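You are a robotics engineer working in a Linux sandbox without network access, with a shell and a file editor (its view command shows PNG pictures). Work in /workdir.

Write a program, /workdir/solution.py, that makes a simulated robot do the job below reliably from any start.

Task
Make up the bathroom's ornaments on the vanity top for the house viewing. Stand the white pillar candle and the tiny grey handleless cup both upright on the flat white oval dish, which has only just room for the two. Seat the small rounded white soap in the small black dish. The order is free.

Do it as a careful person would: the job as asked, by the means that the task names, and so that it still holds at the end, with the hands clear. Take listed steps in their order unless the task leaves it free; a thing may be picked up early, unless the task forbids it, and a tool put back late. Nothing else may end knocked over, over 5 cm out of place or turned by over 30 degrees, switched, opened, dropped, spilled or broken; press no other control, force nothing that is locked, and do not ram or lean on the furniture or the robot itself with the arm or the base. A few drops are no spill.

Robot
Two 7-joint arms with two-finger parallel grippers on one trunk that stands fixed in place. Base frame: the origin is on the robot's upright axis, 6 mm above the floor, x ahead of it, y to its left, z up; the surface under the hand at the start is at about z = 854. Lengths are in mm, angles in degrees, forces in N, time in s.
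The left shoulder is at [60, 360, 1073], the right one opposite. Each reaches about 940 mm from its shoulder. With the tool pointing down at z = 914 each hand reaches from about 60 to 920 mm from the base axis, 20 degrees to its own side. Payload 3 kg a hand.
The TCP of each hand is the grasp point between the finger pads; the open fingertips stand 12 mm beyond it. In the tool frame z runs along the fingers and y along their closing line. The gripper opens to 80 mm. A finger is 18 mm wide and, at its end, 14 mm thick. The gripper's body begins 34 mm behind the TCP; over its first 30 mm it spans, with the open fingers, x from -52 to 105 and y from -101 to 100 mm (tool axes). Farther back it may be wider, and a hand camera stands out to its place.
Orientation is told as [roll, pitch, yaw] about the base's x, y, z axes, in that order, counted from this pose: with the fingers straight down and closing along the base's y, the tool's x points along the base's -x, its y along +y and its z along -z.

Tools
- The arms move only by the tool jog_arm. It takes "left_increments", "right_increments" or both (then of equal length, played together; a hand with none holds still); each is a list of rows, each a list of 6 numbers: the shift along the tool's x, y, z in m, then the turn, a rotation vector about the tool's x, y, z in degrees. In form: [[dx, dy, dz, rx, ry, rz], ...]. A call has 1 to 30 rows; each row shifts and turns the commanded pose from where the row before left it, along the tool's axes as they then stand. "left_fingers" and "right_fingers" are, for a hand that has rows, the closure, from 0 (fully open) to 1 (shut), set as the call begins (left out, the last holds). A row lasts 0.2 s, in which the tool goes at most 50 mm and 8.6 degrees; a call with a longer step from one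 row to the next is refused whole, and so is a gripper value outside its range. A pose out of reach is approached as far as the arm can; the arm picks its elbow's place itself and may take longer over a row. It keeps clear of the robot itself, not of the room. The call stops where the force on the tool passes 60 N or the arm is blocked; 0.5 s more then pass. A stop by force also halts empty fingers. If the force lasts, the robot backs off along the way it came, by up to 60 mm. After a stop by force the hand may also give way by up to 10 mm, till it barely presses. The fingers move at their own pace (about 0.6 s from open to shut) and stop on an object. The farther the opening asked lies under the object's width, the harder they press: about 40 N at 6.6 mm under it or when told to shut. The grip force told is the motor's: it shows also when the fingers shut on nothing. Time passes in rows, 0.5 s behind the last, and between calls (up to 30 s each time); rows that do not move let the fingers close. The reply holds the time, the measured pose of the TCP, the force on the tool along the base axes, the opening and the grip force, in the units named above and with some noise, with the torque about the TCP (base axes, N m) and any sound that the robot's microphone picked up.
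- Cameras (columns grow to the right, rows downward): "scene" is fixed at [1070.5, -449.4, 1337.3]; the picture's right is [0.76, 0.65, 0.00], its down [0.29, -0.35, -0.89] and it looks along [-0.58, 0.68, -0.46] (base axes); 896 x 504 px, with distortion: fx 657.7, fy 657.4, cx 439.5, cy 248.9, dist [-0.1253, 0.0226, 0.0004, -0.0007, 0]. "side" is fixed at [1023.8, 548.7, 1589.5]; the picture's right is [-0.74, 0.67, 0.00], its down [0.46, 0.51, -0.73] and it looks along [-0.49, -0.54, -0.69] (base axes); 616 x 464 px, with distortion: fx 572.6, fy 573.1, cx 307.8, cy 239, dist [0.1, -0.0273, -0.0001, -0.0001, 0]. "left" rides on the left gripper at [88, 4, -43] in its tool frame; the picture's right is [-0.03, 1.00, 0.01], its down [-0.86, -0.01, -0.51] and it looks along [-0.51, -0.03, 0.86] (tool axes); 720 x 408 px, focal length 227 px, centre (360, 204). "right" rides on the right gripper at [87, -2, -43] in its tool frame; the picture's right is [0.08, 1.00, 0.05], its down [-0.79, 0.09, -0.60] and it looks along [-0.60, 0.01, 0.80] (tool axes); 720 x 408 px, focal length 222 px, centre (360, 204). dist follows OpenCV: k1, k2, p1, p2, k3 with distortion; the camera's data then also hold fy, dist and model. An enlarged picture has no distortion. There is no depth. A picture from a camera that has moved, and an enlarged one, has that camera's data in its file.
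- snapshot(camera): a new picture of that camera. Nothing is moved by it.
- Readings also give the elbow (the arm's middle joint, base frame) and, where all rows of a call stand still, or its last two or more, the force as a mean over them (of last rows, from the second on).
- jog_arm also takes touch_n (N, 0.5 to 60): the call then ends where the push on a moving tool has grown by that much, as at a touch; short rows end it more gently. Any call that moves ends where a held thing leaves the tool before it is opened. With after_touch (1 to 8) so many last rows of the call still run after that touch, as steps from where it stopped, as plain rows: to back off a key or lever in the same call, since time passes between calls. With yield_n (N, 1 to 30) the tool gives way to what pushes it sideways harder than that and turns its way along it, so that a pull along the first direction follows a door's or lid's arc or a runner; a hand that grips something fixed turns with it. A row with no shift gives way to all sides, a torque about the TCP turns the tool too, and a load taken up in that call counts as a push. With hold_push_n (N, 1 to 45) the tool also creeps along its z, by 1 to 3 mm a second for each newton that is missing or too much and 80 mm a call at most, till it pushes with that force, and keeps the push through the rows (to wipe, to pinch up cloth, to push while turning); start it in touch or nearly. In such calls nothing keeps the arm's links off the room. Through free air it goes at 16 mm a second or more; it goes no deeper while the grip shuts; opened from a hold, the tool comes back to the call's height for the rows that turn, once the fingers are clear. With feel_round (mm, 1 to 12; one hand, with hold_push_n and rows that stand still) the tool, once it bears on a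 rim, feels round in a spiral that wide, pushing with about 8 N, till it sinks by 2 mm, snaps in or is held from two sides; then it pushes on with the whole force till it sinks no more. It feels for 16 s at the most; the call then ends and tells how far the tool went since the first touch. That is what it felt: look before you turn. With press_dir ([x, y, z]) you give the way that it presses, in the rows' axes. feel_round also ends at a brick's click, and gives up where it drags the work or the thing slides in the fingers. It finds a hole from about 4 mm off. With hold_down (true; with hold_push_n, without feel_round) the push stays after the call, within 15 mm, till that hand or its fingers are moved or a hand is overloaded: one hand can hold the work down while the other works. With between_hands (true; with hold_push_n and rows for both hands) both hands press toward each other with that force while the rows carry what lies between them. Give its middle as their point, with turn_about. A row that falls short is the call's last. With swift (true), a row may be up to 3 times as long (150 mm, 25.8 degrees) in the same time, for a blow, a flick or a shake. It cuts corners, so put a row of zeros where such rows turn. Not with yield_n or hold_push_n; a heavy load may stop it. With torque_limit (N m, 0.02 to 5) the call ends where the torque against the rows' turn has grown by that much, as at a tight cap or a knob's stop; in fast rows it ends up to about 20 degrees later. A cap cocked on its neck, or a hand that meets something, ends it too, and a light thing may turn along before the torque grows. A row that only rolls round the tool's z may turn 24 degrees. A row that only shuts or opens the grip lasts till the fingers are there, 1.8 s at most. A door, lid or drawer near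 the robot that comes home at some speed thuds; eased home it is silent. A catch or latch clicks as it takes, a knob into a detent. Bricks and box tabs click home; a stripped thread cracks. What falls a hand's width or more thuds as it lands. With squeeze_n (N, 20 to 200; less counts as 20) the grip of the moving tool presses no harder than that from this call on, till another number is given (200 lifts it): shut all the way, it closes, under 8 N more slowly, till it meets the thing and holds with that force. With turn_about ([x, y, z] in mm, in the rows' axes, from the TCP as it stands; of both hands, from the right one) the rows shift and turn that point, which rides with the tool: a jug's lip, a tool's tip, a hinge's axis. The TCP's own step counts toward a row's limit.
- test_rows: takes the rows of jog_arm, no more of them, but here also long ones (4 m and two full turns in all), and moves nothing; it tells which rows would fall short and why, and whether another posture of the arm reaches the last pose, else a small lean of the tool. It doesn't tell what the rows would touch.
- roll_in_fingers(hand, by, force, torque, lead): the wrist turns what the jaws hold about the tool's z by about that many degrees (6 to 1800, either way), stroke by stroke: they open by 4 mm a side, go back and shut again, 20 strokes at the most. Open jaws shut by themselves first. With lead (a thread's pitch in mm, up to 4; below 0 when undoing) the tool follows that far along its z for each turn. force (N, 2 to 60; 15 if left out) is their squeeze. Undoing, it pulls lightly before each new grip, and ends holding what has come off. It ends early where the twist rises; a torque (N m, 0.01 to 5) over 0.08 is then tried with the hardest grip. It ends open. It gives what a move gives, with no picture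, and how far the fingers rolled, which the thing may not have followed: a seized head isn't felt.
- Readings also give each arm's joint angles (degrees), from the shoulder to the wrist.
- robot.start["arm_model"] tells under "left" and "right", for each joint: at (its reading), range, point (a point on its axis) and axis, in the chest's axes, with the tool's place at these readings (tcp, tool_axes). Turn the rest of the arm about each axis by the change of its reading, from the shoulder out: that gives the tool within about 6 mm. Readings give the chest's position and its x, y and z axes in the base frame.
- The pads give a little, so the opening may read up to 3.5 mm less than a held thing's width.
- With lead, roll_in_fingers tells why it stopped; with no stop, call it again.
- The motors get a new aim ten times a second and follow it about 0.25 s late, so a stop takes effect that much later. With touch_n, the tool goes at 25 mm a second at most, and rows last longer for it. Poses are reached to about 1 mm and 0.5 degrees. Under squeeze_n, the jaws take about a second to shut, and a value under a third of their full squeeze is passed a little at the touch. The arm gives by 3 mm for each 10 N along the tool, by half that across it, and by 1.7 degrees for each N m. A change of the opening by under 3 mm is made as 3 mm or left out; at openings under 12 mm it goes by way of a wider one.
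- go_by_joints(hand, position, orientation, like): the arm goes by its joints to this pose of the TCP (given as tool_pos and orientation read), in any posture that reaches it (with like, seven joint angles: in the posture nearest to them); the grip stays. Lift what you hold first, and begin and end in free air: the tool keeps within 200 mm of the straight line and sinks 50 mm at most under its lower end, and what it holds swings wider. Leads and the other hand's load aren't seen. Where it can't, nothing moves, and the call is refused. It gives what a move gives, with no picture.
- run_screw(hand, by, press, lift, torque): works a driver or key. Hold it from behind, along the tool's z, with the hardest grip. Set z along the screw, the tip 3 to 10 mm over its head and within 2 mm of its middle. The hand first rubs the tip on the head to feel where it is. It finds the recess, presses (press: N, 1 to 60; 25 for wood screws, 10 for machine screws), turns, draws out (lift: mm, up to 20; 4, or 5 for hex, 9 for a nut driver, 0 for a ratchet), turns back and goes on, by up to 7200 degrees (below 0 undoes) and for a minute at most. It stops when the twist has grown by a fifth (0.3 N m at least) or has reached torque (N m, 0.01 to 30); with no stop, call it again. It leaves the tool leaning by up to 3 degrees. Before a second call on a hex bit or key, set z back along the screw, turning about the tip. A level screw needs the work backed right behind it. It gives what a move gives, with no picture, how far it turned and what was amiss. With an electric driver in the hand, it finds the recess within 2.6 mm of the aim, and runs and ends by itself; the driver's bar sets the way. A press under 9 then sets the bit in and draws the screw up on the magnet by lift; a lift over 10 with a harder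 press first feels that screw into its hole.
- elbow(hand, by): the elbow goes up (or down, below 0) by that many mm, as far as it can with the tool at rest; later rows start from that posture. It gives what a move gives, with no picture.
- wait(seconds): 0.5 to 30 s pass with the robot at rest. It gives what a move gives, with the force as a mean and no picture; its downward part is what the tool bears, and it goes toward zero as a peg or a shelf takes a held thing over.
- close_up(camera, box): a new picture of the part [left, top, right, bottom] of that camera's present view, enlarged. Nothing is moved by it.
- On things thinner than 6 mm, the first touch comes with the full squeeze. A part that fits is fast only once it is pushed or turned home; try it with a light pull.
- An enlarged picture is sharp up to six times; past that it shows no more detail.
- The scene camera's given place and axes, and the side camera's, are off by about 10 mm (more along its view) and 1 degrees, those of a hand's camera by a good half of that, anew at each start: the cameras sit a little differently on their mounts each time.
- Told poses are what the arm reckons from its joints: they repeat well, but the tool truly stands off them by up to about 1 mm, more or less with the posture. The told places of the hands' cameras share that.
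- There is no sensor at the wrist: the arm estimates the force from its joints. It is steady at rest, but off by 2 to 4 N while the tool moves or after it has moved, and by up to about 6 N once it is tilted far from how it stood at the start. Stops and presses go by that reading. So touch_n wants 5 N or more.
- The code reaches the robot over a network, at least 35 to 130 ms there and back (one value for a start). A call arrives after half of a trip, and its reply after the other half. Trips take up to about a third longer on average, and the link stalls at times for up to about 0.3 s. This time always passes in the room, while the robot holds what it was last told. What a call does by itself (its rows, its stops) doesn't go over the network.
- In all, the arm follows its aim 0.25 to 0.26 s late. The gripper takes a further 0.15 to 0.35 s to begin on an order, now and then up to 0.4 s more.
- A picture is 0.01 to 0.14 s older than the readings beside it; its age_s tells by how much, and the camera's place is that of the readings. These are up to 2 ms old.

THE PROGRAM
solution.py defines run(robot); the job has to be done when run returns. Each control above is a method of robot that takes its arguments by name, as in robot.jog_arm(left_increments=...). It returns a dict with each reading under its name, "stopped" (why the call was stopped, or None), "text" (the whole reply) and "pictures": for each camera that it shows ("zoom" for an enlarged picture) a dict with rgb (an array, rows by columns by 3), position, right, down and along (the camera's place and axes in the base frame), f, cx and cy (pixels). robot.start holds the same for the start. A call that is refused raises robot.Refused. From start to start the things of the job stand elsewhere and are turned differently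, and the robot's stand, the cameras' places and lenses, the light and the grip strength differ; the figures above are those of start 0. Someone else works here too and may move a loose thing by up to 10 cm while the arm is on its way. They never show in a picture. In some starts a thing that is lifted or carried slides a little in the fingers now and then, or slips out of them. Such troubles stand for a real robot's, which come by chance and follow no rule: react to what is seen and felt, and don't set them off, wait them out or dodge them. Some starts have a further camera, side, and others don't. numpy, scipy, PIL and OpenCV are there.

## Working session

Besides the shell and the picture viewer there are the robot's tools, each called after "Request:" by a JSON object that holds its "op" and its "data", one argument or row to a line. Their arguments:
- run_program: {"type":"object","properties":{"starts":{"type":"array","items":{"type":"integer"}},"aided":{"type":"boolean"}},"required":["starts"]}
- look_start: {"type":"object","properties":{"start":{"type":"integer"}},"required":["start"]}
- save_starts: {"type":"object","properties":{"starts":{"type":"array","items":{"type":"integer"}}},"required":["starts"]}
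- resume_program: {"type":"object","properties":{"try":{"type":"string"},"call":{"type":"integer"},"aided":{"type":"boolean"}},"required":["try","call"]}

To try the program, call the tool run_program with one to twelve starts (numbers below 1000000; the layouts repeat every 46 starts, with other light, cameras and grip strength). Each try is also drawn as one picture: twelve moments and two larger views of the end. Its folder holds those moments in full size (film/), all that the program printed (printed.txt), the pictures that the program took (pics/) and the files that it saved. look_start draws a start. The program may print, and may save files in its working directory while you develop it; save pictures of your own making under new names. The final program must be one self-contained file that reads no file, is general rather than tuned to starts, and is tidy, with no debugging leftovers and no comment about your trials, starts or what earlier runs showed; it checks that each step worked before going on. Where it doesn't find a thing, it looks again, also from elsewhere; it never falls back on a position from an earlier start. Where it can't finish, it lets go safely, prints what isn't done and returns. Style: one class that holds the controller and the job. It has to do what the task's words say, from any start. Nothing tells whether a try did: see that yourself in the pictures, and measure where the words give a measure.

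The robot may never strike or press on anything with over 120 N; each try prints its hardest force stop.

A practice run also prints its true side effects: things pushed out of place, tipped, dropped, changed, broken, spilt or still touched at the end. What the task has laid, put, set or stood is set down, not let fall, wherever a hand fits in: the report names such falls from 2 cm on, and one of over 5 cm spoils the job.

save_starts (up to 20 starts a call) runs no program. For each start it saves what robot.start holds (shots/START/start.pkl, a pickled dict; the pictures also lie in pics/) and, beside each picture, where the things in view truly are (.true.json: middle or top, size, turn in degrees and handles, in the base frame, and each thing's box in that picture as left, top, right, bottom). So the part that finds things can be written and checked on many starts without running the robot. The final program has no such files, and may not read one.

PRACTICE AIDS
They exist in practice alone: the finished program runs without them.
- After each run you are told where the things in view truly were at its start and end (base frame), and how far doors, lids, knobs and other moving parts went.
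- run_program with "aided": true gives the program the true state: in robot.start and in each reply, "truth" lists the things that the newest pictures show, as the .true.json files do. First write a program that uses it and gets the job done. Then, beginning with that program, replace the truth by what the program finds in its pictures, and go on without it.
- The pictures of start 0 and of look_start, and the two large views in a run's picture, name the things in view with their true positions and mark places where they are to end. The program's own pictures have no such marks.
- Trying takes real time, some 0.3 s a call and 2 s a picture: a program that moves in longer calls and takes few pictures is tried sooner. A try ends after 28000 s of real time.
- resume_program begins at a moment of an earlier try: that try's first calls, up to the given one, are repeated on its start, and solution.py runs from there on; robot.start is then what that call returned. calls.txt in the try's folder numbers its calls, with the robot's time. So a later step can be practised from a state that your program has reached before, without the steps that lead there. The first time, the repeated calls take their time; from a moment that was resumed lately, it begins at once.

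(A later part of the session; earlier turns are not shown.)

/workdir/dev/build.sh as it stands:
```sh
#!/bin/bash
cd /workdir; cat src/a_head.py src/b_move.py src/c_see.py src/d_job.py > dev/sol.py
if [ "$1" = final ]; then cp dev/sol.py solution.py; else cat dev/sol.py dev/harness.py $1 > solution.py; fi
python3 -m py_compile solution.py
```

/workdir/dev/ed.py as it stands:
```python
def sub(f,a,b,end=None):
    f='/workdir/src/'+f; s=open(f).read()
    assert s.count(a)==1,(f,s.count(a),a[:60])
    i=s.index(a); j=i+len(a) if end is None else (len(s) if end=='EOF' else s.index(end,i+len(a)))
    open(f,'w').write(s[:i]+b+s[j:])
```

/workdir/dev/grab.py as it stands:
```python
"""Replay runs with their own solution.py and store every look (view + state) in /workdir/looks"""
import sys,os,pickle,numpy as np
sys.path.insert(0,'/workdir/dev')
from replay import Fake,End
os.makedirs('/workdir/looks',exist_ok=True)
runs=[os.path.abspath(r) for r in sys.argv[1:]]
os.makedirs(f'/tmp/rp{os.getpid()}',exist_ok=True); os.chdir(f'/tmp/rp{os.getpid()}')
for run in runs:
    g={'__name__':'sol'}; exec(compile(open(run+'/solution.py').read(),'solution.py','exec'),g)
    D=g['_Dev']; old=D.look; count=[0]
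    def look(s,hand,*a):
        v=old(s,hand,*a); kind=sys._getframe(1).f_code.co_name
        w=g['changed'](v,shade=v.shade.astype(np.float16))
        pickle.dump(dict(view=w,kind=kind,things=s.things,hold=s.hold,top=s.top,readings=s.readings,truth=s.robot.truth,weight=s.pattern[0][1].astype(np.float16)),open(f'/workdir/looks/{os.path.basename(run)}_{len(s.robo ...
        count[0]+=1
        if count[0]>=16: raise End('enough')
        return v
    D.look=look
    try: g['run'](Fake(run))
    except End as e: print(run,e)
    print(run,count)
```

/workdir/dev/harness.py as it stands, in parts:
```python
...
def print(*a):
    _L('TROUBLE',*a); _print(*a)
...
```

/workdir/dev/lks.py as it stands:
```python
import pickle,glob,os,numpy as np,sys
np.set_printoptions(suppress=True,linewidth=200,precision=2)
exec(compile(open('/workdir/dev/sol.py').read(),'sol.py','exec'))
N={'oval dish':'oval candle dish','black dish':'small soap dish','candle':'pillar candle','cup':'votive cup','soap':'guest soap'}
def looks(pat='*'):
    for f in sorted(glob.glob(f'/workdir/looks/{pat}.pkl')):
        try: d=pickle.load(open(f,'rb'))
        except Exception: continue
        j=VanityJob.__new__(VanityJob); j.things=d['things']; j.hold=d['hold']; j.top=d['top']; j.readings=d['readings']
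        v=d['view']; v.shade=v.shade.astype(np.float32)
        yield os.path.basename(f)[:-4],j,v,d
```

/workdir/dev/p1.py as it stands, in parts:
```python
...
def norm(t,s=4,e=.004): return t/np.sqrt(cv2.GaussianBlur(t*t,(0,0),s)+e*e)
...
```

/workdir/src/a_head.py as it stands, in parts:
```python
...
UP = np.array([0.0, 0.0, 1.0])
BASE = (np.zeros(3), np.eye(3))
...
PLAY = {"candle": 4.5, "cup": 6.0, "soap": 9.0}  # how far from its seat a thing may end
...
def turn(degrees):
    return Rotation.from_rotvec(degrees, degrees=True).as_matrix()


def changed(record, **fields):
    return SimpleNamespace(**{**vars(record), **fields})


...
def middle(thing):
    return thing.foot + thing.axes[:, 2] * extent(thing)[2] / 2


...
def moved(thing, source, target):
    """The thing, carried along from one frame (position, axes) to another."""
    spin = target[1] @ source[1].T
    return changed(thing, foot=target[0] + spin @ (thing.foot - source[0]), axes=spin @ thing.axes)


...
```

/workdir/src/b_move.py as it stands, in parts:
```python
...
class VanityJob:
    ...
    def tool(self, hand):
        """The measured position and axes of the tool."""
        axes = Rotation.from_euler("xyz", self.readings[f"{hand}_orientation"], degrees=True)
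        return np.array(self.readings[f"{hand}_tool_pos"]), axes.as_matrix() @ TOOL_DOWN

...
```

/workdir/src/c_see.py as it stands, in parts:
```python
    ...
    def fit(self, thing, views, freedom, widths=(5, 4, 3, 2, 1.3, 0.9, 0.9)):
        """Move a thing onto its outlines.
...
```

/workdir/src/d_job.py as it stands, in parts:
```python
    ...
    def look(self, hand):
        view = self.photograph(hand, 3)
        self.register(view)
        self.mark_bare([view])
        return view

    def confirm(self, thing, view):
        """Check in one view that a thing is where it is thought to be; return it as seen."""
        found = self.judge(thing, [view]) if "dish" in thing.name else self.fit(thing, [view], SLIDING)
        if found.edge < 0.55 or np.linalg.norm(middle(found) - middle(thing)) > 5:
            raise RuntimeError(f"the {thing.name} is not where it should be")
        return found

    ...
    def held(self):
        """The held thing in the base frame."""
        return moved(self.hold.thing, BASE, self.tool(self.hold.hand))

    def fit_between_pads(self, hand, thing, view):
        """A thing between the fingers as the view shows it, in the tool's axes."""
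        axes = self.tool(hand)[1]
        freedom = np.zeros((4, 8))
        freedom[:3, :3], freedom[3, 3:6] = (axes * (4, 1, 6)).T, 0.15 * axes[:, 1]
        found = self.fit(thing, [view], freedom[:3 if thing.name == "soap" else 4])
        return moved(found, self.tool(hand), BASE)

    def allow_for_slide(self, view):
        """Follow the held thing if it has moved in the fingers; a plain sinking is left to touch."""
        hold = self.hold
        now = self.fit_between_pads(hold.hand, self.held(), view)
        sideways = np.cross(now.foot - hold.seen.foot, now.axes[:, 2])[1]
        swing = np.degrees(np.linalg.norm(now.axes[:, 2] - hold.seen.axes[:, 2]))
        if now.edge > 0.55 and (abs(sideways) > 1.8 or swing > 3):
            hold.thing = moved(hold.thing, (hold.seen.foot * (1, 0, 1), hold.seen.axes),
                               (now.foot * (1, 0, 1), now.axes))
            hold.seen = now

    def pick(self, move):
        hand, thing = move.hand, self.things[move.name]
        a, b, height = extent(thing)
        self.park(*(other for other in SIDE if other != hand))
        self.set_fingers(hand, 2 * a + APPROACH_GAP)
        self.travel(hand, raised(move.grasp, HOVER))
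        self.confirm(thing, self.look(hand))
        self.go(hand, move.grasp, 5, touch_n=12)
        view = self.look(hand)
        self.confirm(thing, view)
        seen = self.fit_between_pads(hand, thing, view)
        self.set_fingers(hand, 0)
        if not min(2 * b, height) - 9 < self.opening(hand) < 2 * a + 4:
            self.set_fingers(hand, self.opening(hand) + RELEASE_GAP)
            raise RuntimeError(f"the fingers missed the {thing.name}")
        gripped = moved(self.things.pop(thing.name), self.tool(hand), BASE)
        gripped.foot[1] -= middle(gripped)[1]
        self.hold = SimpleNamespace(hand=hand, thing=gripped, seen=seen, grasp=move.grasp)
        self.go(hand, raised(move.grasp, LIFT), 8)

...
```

Request:
{"op": "run_program", "data": {
  "starts": [0,2,4,6,8,9],
  "aided": true
}}

```text
start 0: the program ran to its end; ended at 256 s after 384 calls; force stops 0; side effects: none; picture: runs/008_start0/film.png
truly, at the start (base frame, mm): pillar candle middle [702.0, -87.0, 893.0], turned -113.0 degrees; oval candle dish middle [630.0, 276.0, 860.0], turned 25.0 degrees; votive cup middle [838.0, 6.0, 880.0], turned 7.0 degrees; guest soap middle [772.0, 258.0, 873.0], turned 97.0 degrees; guest soap dish top [627.0, -100.0, 858.0], turned 110.0 degrees; lid middle [618.0, 24.0, 984.0], turned -90.0 degrees; medicine bottle middle [618.0, 24.0, 922.0], turned -90.0 degrees; small soap dish middle [627.0, -100.0, 860.0], turned 110.0 degrees; measuring jug middle [884.0, 478.0, 927.0], turned -108.0 degrees; sponge middle [857.0, 614.0, 871.0]; wide-tooth comb middle [907.0, -109.0, 857.0], turned -86.0 degrees
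truly, at the end (base frame, mm): pillar candle middle [610.0, 266.0, 897.0], turned -108.0 degrees; oval candle dish middle [630.0, 276.0, 860.0], turned 25.0 degrees; votive cup middle [656.0, 288.0, 884.0], turned -112.0 degrees; guest soap middle [628.0, -101.0, 877.0], turned 66.0 degrees; guest soap dish top [627.0, -100.0, 858.0], turned 110.0 degrees
truly, parts that move: hair dryer switch slides from 0 (shut) to 18 (open) mm: -0 at the start, -0 to -0 on the way, -0 at the end; top right vanity drawer slides from 0 (shut) to 615 (open) mm: 0 at the start, 0 to 0 on the way, 0 at the end; top left vanity drawer slides from 0 (shut) to 615 (open) mm: 0 at the start, 0 to 0 on the way, 0 at the end; second left vanity drawer slides from 0 (shut) to 615 (open) mm: 0 at the start, 0 to 0 on the way, 0 at the end

start 2: the program ran to its end; ended at 279 s after 385 calls; force stops 0; side effects: none; picture: runs/008_start2/film.png
truly, at the start (base frame, mm): pillar candle middle [758.0, 415.0, 900.0], turned -153.0 degrees; oval candle dish middle [758.0, 167.0, 867.0], turned 91.0 degrees; votive cup middle [603.0, -217.0, 888.0], turned 163.0 degrees; guest soap middle [587.0, -318.0, 880.0], turned 85.0 degrees; guest soap dish top [765.0, -97.0, 865.0], turned 116.0 degrees; small soap dish middle [765.0, -97.0, 867.0], turned 116.0 degrees; wide-tooth comb middle [885.0, -170.0, 864.0], turned 73.0 degrees; hair dryer middle [930.0, -414.0, 892.0], turned 86.0 degrees
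truly, at the end (base frame, mm): pillar candle middle [758.0, 145.0, 904.0], turned -102.0 degrees; oval candle dish middle [758.0, 166.0, 867.0], turned 91.0 degrees; votive cup middle [757.0, 196.0, 892.0], turned 165.0 degrees; guest soap middle [766.0, -97.0, 884.0], turned 80.0 degrees; guest soap dish top [766.0, -97.0, 865.0], turned 116.0 degrees
truly, parts that move: hair dryer switch slides from 0 (shut) to 18 (open) mm: -0 at the start, -0 to -0 on the way, -0 at the end; spray bottle trigger turns from 0 (shut) to 20 (open) degrees: -0 at the start, -0 to -0 on the way, -0 at the end; top right vanity drawer slides from 0 (shut) to 615 (open) mm: 0 at the start, 0 to 0 on the way, 0 at the end; second right vanity drawer slides from 0 (shut) to 615 (open) mm: 0 at the start, 0 to 0 on the way, 0 at the end; top left vanity drawer slides from 0 (shut) to 615 (open) mm: 0 at the start, 0 to 0 on the way, 0 at the end; second left vanity drawer slides from 0 (shut) to 615 (open) mm: 0 at the start, 0 to 0 on the way, 0 at the end; third left vanity drawer slides from 0 (shut) to 615 (open) mm: 0 at the start, 0 to 0 on the way, 0 at the end

start 4: the program ran to its end; ended at 268 s after 383 calls; force stops 0; side effects: none; picture: runs/008_start4/film.png
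truly, at the start (base frame, mm): pillar candle middle [647.0, -16.0, 901.0], turned 75.0 degrees; oval candle dish middle [733.0, 119.0, 868.0], turned 29.0 degrees; votive cup middle [587.0, 150.0, 888.0], turned -22.0 degrees; guest soap middle [771.0, -108.0, 881.0], turned -137.0 degrees; guest soap dish top [687.0, -83.0, 866.0], turned -168.0 degrees; shampoo cap middle [673.0, -262.0, 1073.0], turned -133.0 degrees; lid middle [720.0, 370.0, 953.0], turned -100.0 degrees; pill bottle middle [720.0, 370.0, 910.0], turned -100.0 degrees; shampoo bottle middle [673.0, -262.0, 970.0], turned -133.0 degrees; small soap dish middle [687.0, -83.0, 868.0], turned -168.0 degrees
truly, at the end (base frame, mm): pillar candle middle [717.0, 110.0, 905.0], turned 75.0 degrees; oval candle dish middle [733.0, 119.0, 868.0], turned 29.0 degrees; votive cup middle [759.0, 134.0, 892.0], turned -22.0 degrees; guest soap middle [684.0, -78.0, 885.0], turned -131.0 degrees; guest soap dish top [687.0, -83.0, 866.0], turned -168.0 degrees; fan switch middle [276.0, -722.0, 1195.0], turned to -7.0 degrees (shut -7.0, open 7.0); shampoo cap middle [673.0, -262.0, 1073.0], turned -133.0 degrees; lid middle [720.0, 370.0, 953.0], turned -100.0 degrees; shampoo bottle middle [673.0, -262.0, 970.0], turned -133.0 degrees; pill bottle middle [720.0, 370.0, 910.0], turned -100.0 degrees
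truly, parts that move: fan switch turns from -7 (shut) to 7 (open) degrees: -7 at the start, -7 to -7 on the way, -7 at the end; hair dryer switch slides from 0 (shut) to 18 (open) mm: -0 at the start, -0 to -0 on the way, -0 at the end; top left vanity drawer slides from 0 (shut) to 615 (open) mm: 0 at the start, 0 to 0 on the way, 0 at the end; second left vanity drawer slides from 0 (shut) to 615 (open) mm: 0 at the start, 0 to 0 on the way, 0 at the end; top right vanity drawer slides from 0 (shut) to 615 (open) mm: 0 at the start, 0 to 0 on the way, 0 at the end

start 6: the program ran to its end; ended at 262 s after 386 calls; force stops 0; side effects: none; picture: runs/008_start6/film.png
truly, at the start (base frame, mm): pillar candle middle [657.0, -7.0, 904.0], turned 175.0 degrees; oval candle dish middle [717.0, 122.0, 871.0], turned -168.0 degrees; votive cup middle [763.0, -342.0, 891.0], turned 163.0 degrees; guest soap middle [819.0, 320.0, 884.0], turned 39.0 degrees; guest soap dish top [791.0, -57.0, 869.0], turned 25.0 degrees; lid middle [617.0, -355.0, 956.0], turned 131.0 degrees; pill bottle middle [617.0, -355.0, 913.0], turned 131.0 degrees; small soap dish middle [791.0, -57.0, 871.0], turned 25.0 degrees; measuring jug middle [904.0, 426.0, 938.0], turned -83.0 degrees
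truly, at the end (base frame, mm): pillar candle middle [741.0, 127.0, 908.0], turned 168.0 degrees; oval candle dish middle [718.0, 122.0, 871.0], turned -168.0 degrees; votive cup middle [689.0, 116.0, 895.0], turned 150.0 degrees; guest soap middle [795.0, -61.0, 888.0], turned -45.0 degrees; guest soap dish top [791.0, -58.0, 869.0], turned 25.0 degrees; lid middle [617.0, -355.0, 956.0], turned 131.0 degrees; pill bottle middle [617.0, -355.0, 913.0], turned 131.0 degrees
truly, parts that move: hair dryer switch slides from 0 (shut) to 18 (open) mm: -0 at the start, -0 to -0 on the way, -0 at the end; top right vanity drawer slides from 0 (shut) to 615 (open) mm: 0 at the start, 0 to 0 on the way, 0 at the end; second right vanity drawer slides from 0 (shut) to 615 (open) mm: 0 at the start, 0 to 0 on the way, 0 at the end; top left vanity drawer slides from 0 (shut) to 615 (open) mm: 0 at the start, 0 to 0 on the way, 0 at the end; second left vanity drawer slides from 0 (shut) to 615 (open) mm: 0 at the start, 0 to 0 on the way, 0 at the end
Looking again: the soap is not where it should be.

start 8: the program ran to its end; ended at 373 s after 531 calls; force stops 0; side effects: none; picture: runs/008_start8/film.png
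truly, at the start (base frame, mm): pillar candle middle [804.0, -185.0, 904.0], turned 90.0 degrees; oval candle dish middle [615.0, 21.0, 871.0], turned -92.0 degrees; votive cup middle [746.0, -244.0, 892.0], turned -14.0 degrees; guest soap middle [625.0, 312.0, 885.0], turned -31.0 degrees; guest soap dish top [635.0, -208.0, 870.0], turned 46.0 degrees; small soap dish middle [635.0, -208.0, 871.0], turned 46.0 degrees; hair dryer middle [928.0, -417.0, 896.0], turned 87.0 degrees; box of gauze pads middle [678.0, 479.0, 918.0], turned -88.0 degrees; measuring jug middle [907.0, 381.0, 938.0], turned -25.0 degrees; wide-tooth comb middle [924.0, -159.0, 868.0], turned -44.0 degrees; hair dryer switch middle [945.0, -462.0, 913.0], slid to -0.0 (shut 0.0, open 18.0); face cloth middle [975.0, 121.0, 869.0], its own corners [[1116.0, -32.0, 869.0], [1127.0, 250.0, 870.0], [843.0, 267.0, 869.0], [831.0, -15.0, 870.0]], 100% lying open
truly, at the end (base frame, mm): pillar candle middle [616.0, 44.0, 908.0], turned 104.0 degrees; oval candle dish middle [615.0, 21.0, 871.0], turned -92.0 degrees; votive cup middle [613.0, -9.0, 896.0], turned -12.0 degrees; guest soap middle [635.0, -209.0, 889.0], turned -29.0 degrees; guest soap dish top [635.0, -208.0, 870.0], turned 46.0 degrees; fan switch middle [182.0, -753.0, 1199.0], turned to -7.0 degrees (shut -7.0, open 7.0); box of gauze pads middle [678.0, 479.0, 918.0], turned -88.0 degrees
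truly, parts that move: hair dryer switch slides from 0 (shut) to 18 (open) mm: -0 at the start, -0 to -0 on the way, -0 at the end; fan switch turns from -7 (shut) to 7 (open) degrees: -7 at the start, -7 to -7 on the way, -7 at the end; top left vanity drawer slides from 0 (shut) to 615 (open) mm: 0 at the start, 0 to 0 on the way, 0 at the end; second left vanity drawer slides from 0 (shut) to 615 (open) mm: 0 at the start, 0 to 0 on the way, 0 at the end
Looking again: the soap slipped out of the fingers.

start 9: the program ran to its end; ended at 246 s after 381 calls; force stops 0; side effects: none; picture: runs/008_start9/film.png
truly, at the start (base frame, mm): pillar candle middle [663.0, -8.0, 902.0], turned 74.0 degrees; oval candle dish middle [555.0, 85.0, 870.0], turned -116.0 degrees; votive cup middle [748.0, 218.0, 890.0], turned 7.0 degrees; guest soap middle [697.0, -250.0, 883.0], turned -148.0 degrees; guest soap dish top [704.0, -91.0, 868.0], turned -64.0 degrees; toilet roll middle [610.0, 337.0, 913.0], turned 171.0 degrees; measuring jug middle [807.0, 443.0, 936.0], turned -53.0 degrees; small soap dish middle [704.0, -91.0, 870.0], turned -64.0 degrees; face cloth middle [937.0, 165.0, 867.0], its own corners [[1088.0, 23.0, 867.0], [1080.0, 305.0, 868.0], [795.0, 301.0, 867.0], [804.0, 19.0, 868.0]], 100% lying open; hair dryer middle [929.0, -375.0, 894.0], turned 91.0 degrees; sponge middle [821.0, 573.0, 880.0]; top left vanity drawer middle [804.0, 131.0, 745.0], slid to 0.0 (shut 0.0, open 615.0)
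truly, at the end (base frame, mm): pillar candle middle [545.0, 65.0, 906.0], turned 76.0 degrees; oval candle dish middle [555.0, 85.0, 870.0], turned -116.0 degrees; votive cup middle [567.0, 112.0, 894.0], turned 6.0 degrees; guest soap middle [705.0, -92.0, 887.0], turned -144.0 degrees; guest soap dish top [704.0, -91.0, 868.0], turned -64.0 degrees; toilet roll middle [610.0, 337.0, 913.0], turned 171.0 degrees
truly, parts that move: top left vanity drawer slides from 0 (shut) to 615 (open) mm: 0 at the start, 0 to 0 on the way, 0 at the end; spray bottle trigger turns from 0 (shut) to 20 (open) degrees: -0 at the start, -0 to -0 on the way, -0 at the end; hair dryer switch slides from 0 (shut) to 18 (open) mm: -0 at the start, -0 to -0 on the way, -0 at the end; top right vanity drawer slides from 0 (shut) to 615 (open) mm: 0 at the start, 0 to 0 on the way, 0 at the end; second left vanity drawer slides from 0 (shut) to 615 (open) mm: 0 at the start, 0 to 0 on the way, 0 at the end
```

```bash
cd /workdir; python3 dev/rep.py runs/008_*; grep -h "T MOVED" runs/008_*/dev.txt; for s in 4 6; do echo == $s; grep "PLAN\|INHAND\|held\|TOUCH\|SLIDE" runs/008_start$s/dev.txt | grep -A9 "PLAN soap\|PLAN candle" | sed 's/z \[[^]]*\]//' | cut -c1-120; done
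```

```text
008_start0 candle (22,-1,37) t0 cup (29,-0,24) t0 soap (1,-1,17) t0 | surveys 2 minconf (0.69, 'soap') rise [0, 0, 0] risk inf plan ['11.0'] slides 0
008_start2 candle (21,0,37) t0 cup (30,0,25) t0 soap (0,-0,17) t0 | surveys 2 minconf (0.7, 'soap') rise [0, 0, 0] risk 3.0 plan ['1.4'] slides 0
008_start4 candle (18,-0,37) t0 cup (30,1,24) t0 soap (2,-6,17) t0 | surveys 2 minconf (0.65, 'soap') rise [0, 0, 0] risk 1.9 plan ['4.0'] slides 2
008_start6 candle (24,-0,37) t0 cup (30,-0,24) t0 soap (2,-4,17) t0 | surveys 2 minconf (0.55, 'soap') rise [0, 0, 0] risk 2.2 plan ['4.5'] slides 2
008_start8 candle (23,0,37) t0 cup (30,-1,25) t0 soap (1,-1,18) t0 | surveys 3 minconf (0.65, 'candle') rise [0, 0, 0, 0] risk 1.9 plan ['2.7'] slides 0
008_start9 candle (22,-0,36) t0 cup (30,-1,24) t0 soap (1,0,17) t0 | surveys 2 minconf (0.61, 'soap') rise [0, 0, 0] risk 1.4 plan ['0.7'] slides 0
     T MOVED 204 pillar candle [715.0, 109.0, 906.0] -> [717.0, 110.0, 905.0] tilt 0
     T MOVED 208 pillar candle [740.0, 127.0, 909.0] -> [741.0, 127.0, 908.0] tilt 0
== 4
PLAN candle left 3.8 [646.5 -15.7 916.9  30.2   0. ] foot [713.7 108.4 866.6] place None True took 0
  INHAND candle foot [-2.3  0.9 58.7] mid [-0.4  0.9 23.1] ry 3.1 e0.81
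     T held pillar candle [ 0.3  0.  15.6] tilt 0  belief [ 0.3 -0.  18.5]
     T held pillar candle [ 0.1 -0.3 16.3] tilt 1  belief [ 0.3 -0.  18.5]
  INHAND candle foot [ 0.9  0.3 53.5] mid [ 0.6  0.2 17.8] ry -0.4 e0.82
  SLIDE [ 0.4  0.1 54.2] -> [ 3.3  0.1 48.7]
     T held pillar candle [ 0.4  0.1 15.8] tilt 3  belief [ 1.   0.  13.1]
     T held pillar candle [ 0.1 -0.3 16.3] tilt 4  belief [ 1.   0.  13.1]
     T held pillar candle [ 0.  -0.  16.3] tilt 4  belief [ 1.   0.  13.1]
  TOUCH True [0.2 0.1 6.8]
PLAN soap right 3.6 [ 771.  -107.9  885.6  -62.6  -20. ] foot [686.5 -82.9 866.6] place None True took 0
  INHAND soap foot [ 9.9  0.3 20.4] mid [3.8 0.3 3.5] ry -19.8 e0.84
     T held guest soap [1.4 0.3 4.2] tilt 1  belief [1.6 0.  5.4]
     T held guest soap [2.2 0.4 4.4] tilt 0  belief [1.6 0.  5.4]
  INHAND soap foot [ 6.2  0.4 22.1] mid [0.1 0.3 5.1] ry -19.6 e0.84
  SLIDE [ 7.6  0.1 22.3] -> [ 3.8  0.1 23.9]
     T held guest soap [ 1.6 -0.5  4.1] tilt 1  belief [-2.1 -0.2  6.9]
     T held guest soap [2.1 0.3 4.4] tilt 1  belief [-2.1 -0.2  6.9]
  TOUCH True [-0.3  0.7 -0.6]
== 6
PLAN candle left 3.8 [656.4  -6.4 918.7  17.4   0. ] foot [738.8 126.6 869.2] place None True took 0
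  INHAND candle foot [-2.6  0.2 59.1] mid [-0.1  0.2 24. ] ry 4.0 e0.74
     T held pillar candle [ 0.2 -0.1 15.6] tilt 0  belief [ 0.9  0.  18.7]
     T held pillar candle [ 0.5 -0.2 14.8] tilt 0  belief [ 0.9  0.  18.7]
  INHAND candle foot [ 0.6  0.1 54.4] mid [ 0.8  0.1 19.3] ry 0.3 e0.86
  SLIDE [ 0.9  0.  53.9] -> [ 3.8 -0.  49. ]
     T held pillar candle [ 0.4  0.1 14.9] tilt 3  belief [ 1.5 -0.  13.9]
     T held pillar candle [ 0.6  0.  15.6] tilt 4  belief [ 1.5 -0.  13.9]
     T held pillar candle [ 0.4 -0.1 15.3] tilt 4  belief [ 1.5 -0.  13.9]
  TOUCH True [-0.1  0.3  5.9]
PLAN soap left 3.5 [817.4 319.1 888.8  53.8 -20. ] foot [791.1 -58.4 869.2] place None True took 0
  INHAND soap foot [ 2.3 -0.5 23.4] mid [-4.1 -0.4  6.1] ry -20.1 e0.85
     T held guest soap [-2.  -0.   5.4] tilt 1  belief [0.8 0.  5.5]
     T held guest soap [-1.  -0.5  5.6] tilt 0  belief [0.8 0.  5.5]
     T held guest soap [-1.3  0.3  5.3] tilt 1  belief [0.8 0.  5.5]
  INHAND soap foot [ 4.7  0.2 23.1] mid [-1.6  0.1  5.8] ry -20.1 e0.88
  SLIDE [ 7.2  0.1 22.8] -> [ 9.7  0.1 22.5]
     T held guest soap [-1.   0.1  6. ] tilt 1  belief [ 3.3 -0.2  5.2]
     T held guest soap [-1.5 -0.4  5.9] tilt 0  belief [ 3.3 -0.2  5.2]
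  TOUCH True [ 0.1  0.2 -0.7]
```

```bash
cd /workdir; grep "PLAN\|ROUTE" runs/008_start0/dev.txt; (python3 dev/grab.py runs/008_start{0,2,4} & python3 dev/grab.py runs/008_start{6,8,9}; wait) | grep -v Looking
cat > dev/x2.py <<'E'
from lks import *
def fit2(j,v,t):
    pos,axes=j.tool(j.hold.hand)
    F=np.zeros((5,8)); F[0,:3]=1.2*axes[:,0]; F[1,:3]=axes[:,1]; F[2,2]=6; F[3,6]=.01
    F[4,3:6]=.12*axes[:,1]; F[4,:3]=np.cross(F[4,3:6],middle(t)-pos)
    return j.fit(t,[v],F[:4 if t.name=='soap' else 5])
def fit1(j,v,t):
    pos,axes=j.tool(j.hold.hand)
    F=np.zeros((4,8)); F[:3,:3],F[3,3:6]=(axes*(4,1,6)).T,.15*axes[:,1]
    return j.fit(t,[v],F[:3 if t.name=='soap' else 4])
R=[]
for n,j,v,d in looks():
    if d['kind'] in('transfer','stand') and j.hold and j.hold.thing.name!='soap':
        t=j.held(); pos,axes=j.tool(j.hold.hand); side=np.cross(axes[:,1],-UP); u=d['truth'][N[t.name]]
        out=[]
        for f in (fit1,fit2):
            for a,s in ((0,0),(7,5),(-7,5)):
                t0=moved(t,(pos,np.eye(3)),(pos+UP*s,turn(axes[:,1]*a)))
                r=f(j,v,t0); out.append(f"{(r.foot-t.foot)@side:5.1f}/{-np.degrees(r.axes[:,2]@side):4.1f}")
            out.append('|')
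        R.append(f"{t.name} {n[2:]} T {(u['centre']-middle(t))@side:4.1f} {u['tilt']} "+' '.join(out))
print('\n'.join(sorted(R)))
E
cd dev; python3 x2.py
```

```text
PLAN candle left 11.0 [ 701.1  -87.5  916.5 -194.9   10. ] foot [609.3 266.7 858.9] place None True took 1
  ROUTE empty rows 28 len 603 direct 557 rise 0 risk 0.0 took 0.2
  ROUTE load rows 38 len 421 direct 357 rise 0 risk 0.1 took 0.3
PLAN soap left 10.3 [770.7 258.1 878.1  91.5   0. ] foot [ 626.7 -100.7  858.9] place None True took 0
  ROUTE empty rows 41 len 305 direct 168 rise 60 risk 0.0 took 0.4
  ROUTE load rows 52 len 629 direct 377 rise 0 risk 1.1 took 0.3
PLAN cup left 9.9 [837.2   5.7 897.  -30.4 -20. ] foot [656.  288.7 858.9] place None True took 0
  ROUTE empty rows 15 len 325 direct 218 rise 80 risk inf took 0.1
  ROUTE load rows 36 len 392 direct 327 rise 0 risk 1.8 took 0.2
/workdir/runs/008_start0 [12]
/workdir/runs/008_start2 [12]
/workdir/runs/008_start4 [12]
/workdir/runs/008_start6 [12]
/workdir/runs/008_start8 [14]
/workdir/runs/008_start9 [12]
candle 6_start2_0138 T -1.8 0  -1.9/-0.4   0.2/ 1.7  -1.2/-0.2 |  -2.3/-1.9  -0.6/-0.8  -1.4/-0.8 |
candle 6_start3_0175 T -0.1 0   0.5/ 0.4   2.1/ 2.3   0.5/ 0.2 |   0.5/ 0.5   2.1/ 1.7   0.6/ 0.9 |
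candle 6_start5_0176 T  0.3 1  -0.7/-0.8   0.2/-0.4  -0.4/-0.8 |  -1.2/-1.2   0.1/-0.4  -0.4/-0.2 |
candle 7_start0_0336 T -1.2 0  -0.2/ 0.8   0.9/ 1.6  -0.3/ 0.4 |  -0.2/ 0.1   0.8/ 0.6  -0.4/ 0.2 |
candle 7_start1_0329 T  0.4 1   0.4/-0.0   1.7/ 1.6   0.6/ 0.1 |   0.6/ 0.3   1.6/ 1.1   0.6/ 0.8 |
candle 7_start4_0194 T -0.0 0   2.2/ 2.4   3.2/ 3.7   1.9/ 1.8 |   2.0/ 1.9   2.8/ 2.5   2.1/ 2.4 |
candle 7_start4_0475 T  0.7 1   0.3/ 1.6   5.8/ 8.7  -7.0/-3.5 |   2.8/ 3.6   6.5/ 8.2  -0.0/ 1.0 |
candle 7_start6_0198 T -0.7 0  -1.8/-1.9  -0.0/ 0.3   0.5/ 1.1 |  -1.8/-1.6  -0.1/-0.2   0.7/ 1.3 |
candle 7_start6_0481 T -0.5 0   0.4/ 0.1   7.9/ 7.6  -7.2/-7.2 |   0.2/-0.1   3.1/ 3.1  -3.0/-3.4 |
candle 7_start7_0198 T -0.5 0  -0.4/-2.0  -0.2/-2.8  -0.5/-2.6 |  -0.5/-0.8  -0.2/-1.1  -0.6/-0.7 |
candle 7_start8_0196 T  0.8 0   1.0/ 0.9   2.1/ 3.2  -0.8/-1.2 |   1.1/ 0.8   1.8/ 1.4  -0.9/-0.8 |
candle 8_start0_0147 T  1.1 0   0.2/-0.4   1.8/ 1.6   0.1/-0.6 |   0.4/ 0.2   1.7/ 1.2   0.7/ 0.8 |
candle 8_start2_0243 T -0.1 1   0.1/-0.1   1.8/ 2.0  -0.1/-0.7 |   0.1/-0.1   1.9/ 1.7  -0.2/-0.2 |
candle 8_start4_0191 T -0.2 1   0.5/ 0.5   2.2/ 2.9   0.5/ 0.2 |   0.6/ 0.7   2.3/ 2.5   0.4/ 0.8 |
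candle 8_start6_0195 T -0.4 0  -0.3/-0.7   1.3/ 1.8  -0.0/-0.3 |  -0.3/-0.7   1.2/ 0.9  -0.1/-0.1 |
candle 8_start8_0193 T -0.7 0  -1.2/-1.0   1.1/ 2.0  -1.4/-1.5 |  -1.2/-1.4   1.3/ 1.1  -1.7/-1.8 |
candle 8_start9_0191 T  0.2 0   1.0/ 1.2   2.2/ 3.6   0.6/ 0.6 |   0.8/ 0.9   1.5/ 1.5   0.6/ 1.0 |
cup 6_start2_0314 T  0.2 0   0.2/-1.8   3.1/ 2.1  -0.6/-3.6 |   0.4/ 0.3   3.2/ 3.3  -1.1/-1.5 |
cup 6_start3_0137 T -0.2 0   0.6/-1.1   2.8/ 2.3   0.0/-2.7 |   0.6/ 0.9   3.2/ 4.1  -0.5/-0.4 |
cup 6_start5_0137 T  0.1 0   0.9/-1.4   1.8/ 0.8   0.3/-2.8 |   1.1/ 0.9   2.2/ 2.2   0.5/ 0.3 |
cup 7_start0_0285 T -1.1 1  -0.9/-2.4   1.6/ 1.9  -2.2/-5.3 |  -1.0/-1.9   2.2/ 2.1  -2.8/-4.3 |
cup 7_start1_0282 T -0.4 0   0.4/-0.9   2.2/ 3.0  -1.2/-3.3 |   0.4/ 0.5   2.3/ 2.9  -1.7/-2.3 |
cup 7_start4_0147 T -0.1 0   0.5/-1.2   1.5/ 1.0  -0.2/-2.7 |   0.7/ 0.8   1.7/ 1.9  -0.1/-0.1 |
cup 7_start6_0148 T  0.3 0   0.1/-0.8   1.6/ 2.3  -0.7/-2.4 |   0.3/ 0.2   1.8/ 2.1  -0.4/-0.6 |
cup 7_start7_0147 T -0.7 0  -1.4/-2.5   1.3/ 1.2  -2.1/-4.4 |  -1.3/-1.8   1.6/ 1.7  -2.3/-3.0 |
cup 7_start8_0148 T  0.1 0   0.9/-0.8   3.1/ 2.7   0.3/-2.4 |   0.9/ 0.7   3.2/ 3.6  -0.2/-0.5 |
cup 8_start0_0242 T  0.2 0  -0.9/-2.0   1.8/ 2.1  -2.1/-4.5 |  -0.8/-1.3   2.3/ 2.6  -2.7/-3.9 |
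cup 8_start2_0196 T  0.3 0   0.4/-1.3   3.4/ 3.7  -1.3/-5.0 |  -0.1/-0.8   3.0/ 4.1  -3.0/-5.9 |
cup 8_start4_0145 T -0.0 0   0.2/-1.2   4.4/ 5.1  -0.1/-3.2 |  -0.1/-0.8   3.9/ 5.9  -1.8/-3.6 |
cup 8_start6_0146 T -0.3 0  -0.6/-1.8   1.4/ 1.7  -1.4/-4.2 |  -0.6/-1.3   1.8/ 2.4  -2.3/-4.4 |
cup 8_start8_0146 T -0.3 0  -0.4/-1.4   2.6/ 3.6  -1.2/-4.3 |  -0.4/-0.8   2.7/ 4.5  -2.3/-4.3 |
cup 8_start9_0144 T -0.6 0  -0.2/-2.4   1.1/ 0.5  -0.7/-3.9 |  -0.0/-0.7   1.4/ 1.6  -1.1/-2.8 |
```

```bash
cd /workdir/dev && cat > e_.py <<'E'
from ed import sub
sub('d_job.py','''    def fit_between_pads''','''    def allow_for_slide(self, view):
        """Follow a held thing that has swung between the pads; a plain sinking is left to touch."""
        thing, (position, axes) = self.held(), self.tool(self.hold.hand)
        freedom = np.zeros((5, 8))
        freedom[:3, :3] = axes[:, 0], axes[:, 1], 6 * UP
        freedom[3, :6] = 0.12 * np.r_[np.cross(axes[:, 1], middle(thing) - position), axes[:, 1]]
        freedom[4, 6] = 0.01
        found = self.fit(thing, [view], freedom)
        sideways = np.cross(found.foot - thing.foot, thing.axes[:, 2]) @ axes[:, 1]
        if thing.name != "soap" and found.edge > 0.55 and abs(sideways) > 2.3:
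            found = moved(self.fit(found, [view], freedom), (position, axes), BASE)
            found.foot[1] = self.hold.thing.foot[1]
            self.hold.thing = changed(found, scale=thing.scale)

''',end='    def pick')
sub('d_job.py','''        view = self.look(hand)
        self.confirm(thing, view)
        seen = self.fit_between_pads(hand, thing, view)
''','''        self.confirm(thing, self.look(hand))
''')
sub('d_job.py','seen=seen, ','')
sub('d_job.py','''        if found.edge < 0.55 or np.linalg.norm(middle(found) - middle(thing)) > 5:''','''        if found.edge < 0.53 or np.linalg.norm(found.foot - thing.foot) > PLAY.get(thing.name, 0):''')
s=open('harness.py').read()
i=s.index('    def fit_between_pads'); j=s.index('    def allow_for_slide')
open('harness.py','w').write(s[:i]+s[j:])
E
python3 e_.py; ./build.sh; grep -h CONFIRM ../runs/008_*/dev.txt | grep soap | sed 's/mid.*sc//' | cut -c1-110
```

```text
  CONFIRM soap  1.01,0.98 e0.69 o0.92 i0.00 moved [0.5 0.7 0. ]  ERR [-0.8  0.7  0. ] tilt 0
  CONFIRM soap  1.01,0.98 e0.81 o0.55 i0.00 moved [0.2 1.8 0. ]  ERR [-1.   1.9  0. ] tilt 0
  CONFIRM soap  1.01,0.98 e0.89 o0.87 i0.00 moved [0.9 0.2 0. ]  ERR [-0.4  0.5  0. ] tilt 0
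  CONFIRM soap  1.02,0.98 e0.70 o0.93 i0.00 moved [-0.2  0.5  0. ]  ERR [-0.4 -0.1 -0.7] tilt 0
  CONFIRM soap  1.02,0.98 e0.82 o0.76 i0.00 moved [0.5 1.2 0. ]  ERR [ 0.3  0.6 -0.7] tilt 0
  CONFIRM soap  1.02,0.98 e0.80 o0.90 i0.00 moved [1. 1. 0.]  ERR [ 0.2  1.1 -0.7] tilt 0
  CONFIRM soap  1.02,0.97 e0.65 o0.93 i0.00 moved [ 0.4 -0.9  0. ]  ERR [ 0.4 -0.7 -0.4] tilt 0
  CONFIRM soap  1.02,0.97 e0.83 o0.00 i0.00 moved [-0.6  1.5  0. ]  ERR [-0.6  1.7 -0.4] tilt 0
  CONFIRM soap  1.02,0.97 e0.81 o0.83 i0.00 moved [-2.4  3.9  0. ]  ERR [ 0.1 -1.  -0.4] tilt 0
  CONFIRM soap  1.05,1.00 e0.55 o0.93 i0.00 moved [0.4 2.6 0. ]  ERR [-1.2  1.7 -0.3] tilt 0
  CONFIRM soap  1.05,1.00 e0.85 o0.00 i0.00 moved [2.8 3.8 0. ]  ERR [ 1.2  2.8 -0.3] tilt 0
  CONFIRM soap  1.05,1.00 e0.81 o0.90 i0.00 moved [ 4.8 -2.5  0. ]  ERR [ 0.9  0.2 -0.3] tilt 0
  CONFIRM soap  1.01,0.99 e0.65 o0.94 i0.00 moved [-0.3  0.7  0. ]  ERR [-1.   0.6 -0.9] tilt 0
  CONFIRM soap  1.01,0.99 e0.85 o0.00 i0.00 moved [1.5 0.2 0. ]  ERR [ 0.9  0.2 -0.9] tilt 0
  CONFIRM soap  1.01,0.99 e0.69 o0.59 i0.00 moved [ 0.8 -0.4  0. ]  ERR [ 0.1 -0.8 -1.5] tilt 0
  CONFIRM soap  1.01,0.99 e0.83 o0.00 i0.00 moved [1.8 0.2 0. ]  ERR [ 1.  -0.2 -1.5] tilt 0
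  CONFIRM soap  1.01,0.99 e0.83 o0.44 i0.00 moved [ 0.8 -1.2  0. ]  ERR [ 0.5 -0.2 -0.9] tilt 0
  CONFIRM soap  1.03,0.98 e0.61 o0.96 i0.00 moved [ 0.3 -0.3  0. ]  ERR [ 0.6  0.4 -1.8] tilt 0
  CONFIRM soap  1.03,0.98 e0.76 o0.84 i0.00 moved [0.6 0.9 0. ]  ERR [ 0.9  1.5 -1.8] tilt 0
  CONFIRM soap  1.03,0.98 e0.83 o0.89 i0.00 moved [1.3 1.2 0. ]  ERR [ 0.3  2.1 -1.8] tilt 0
```

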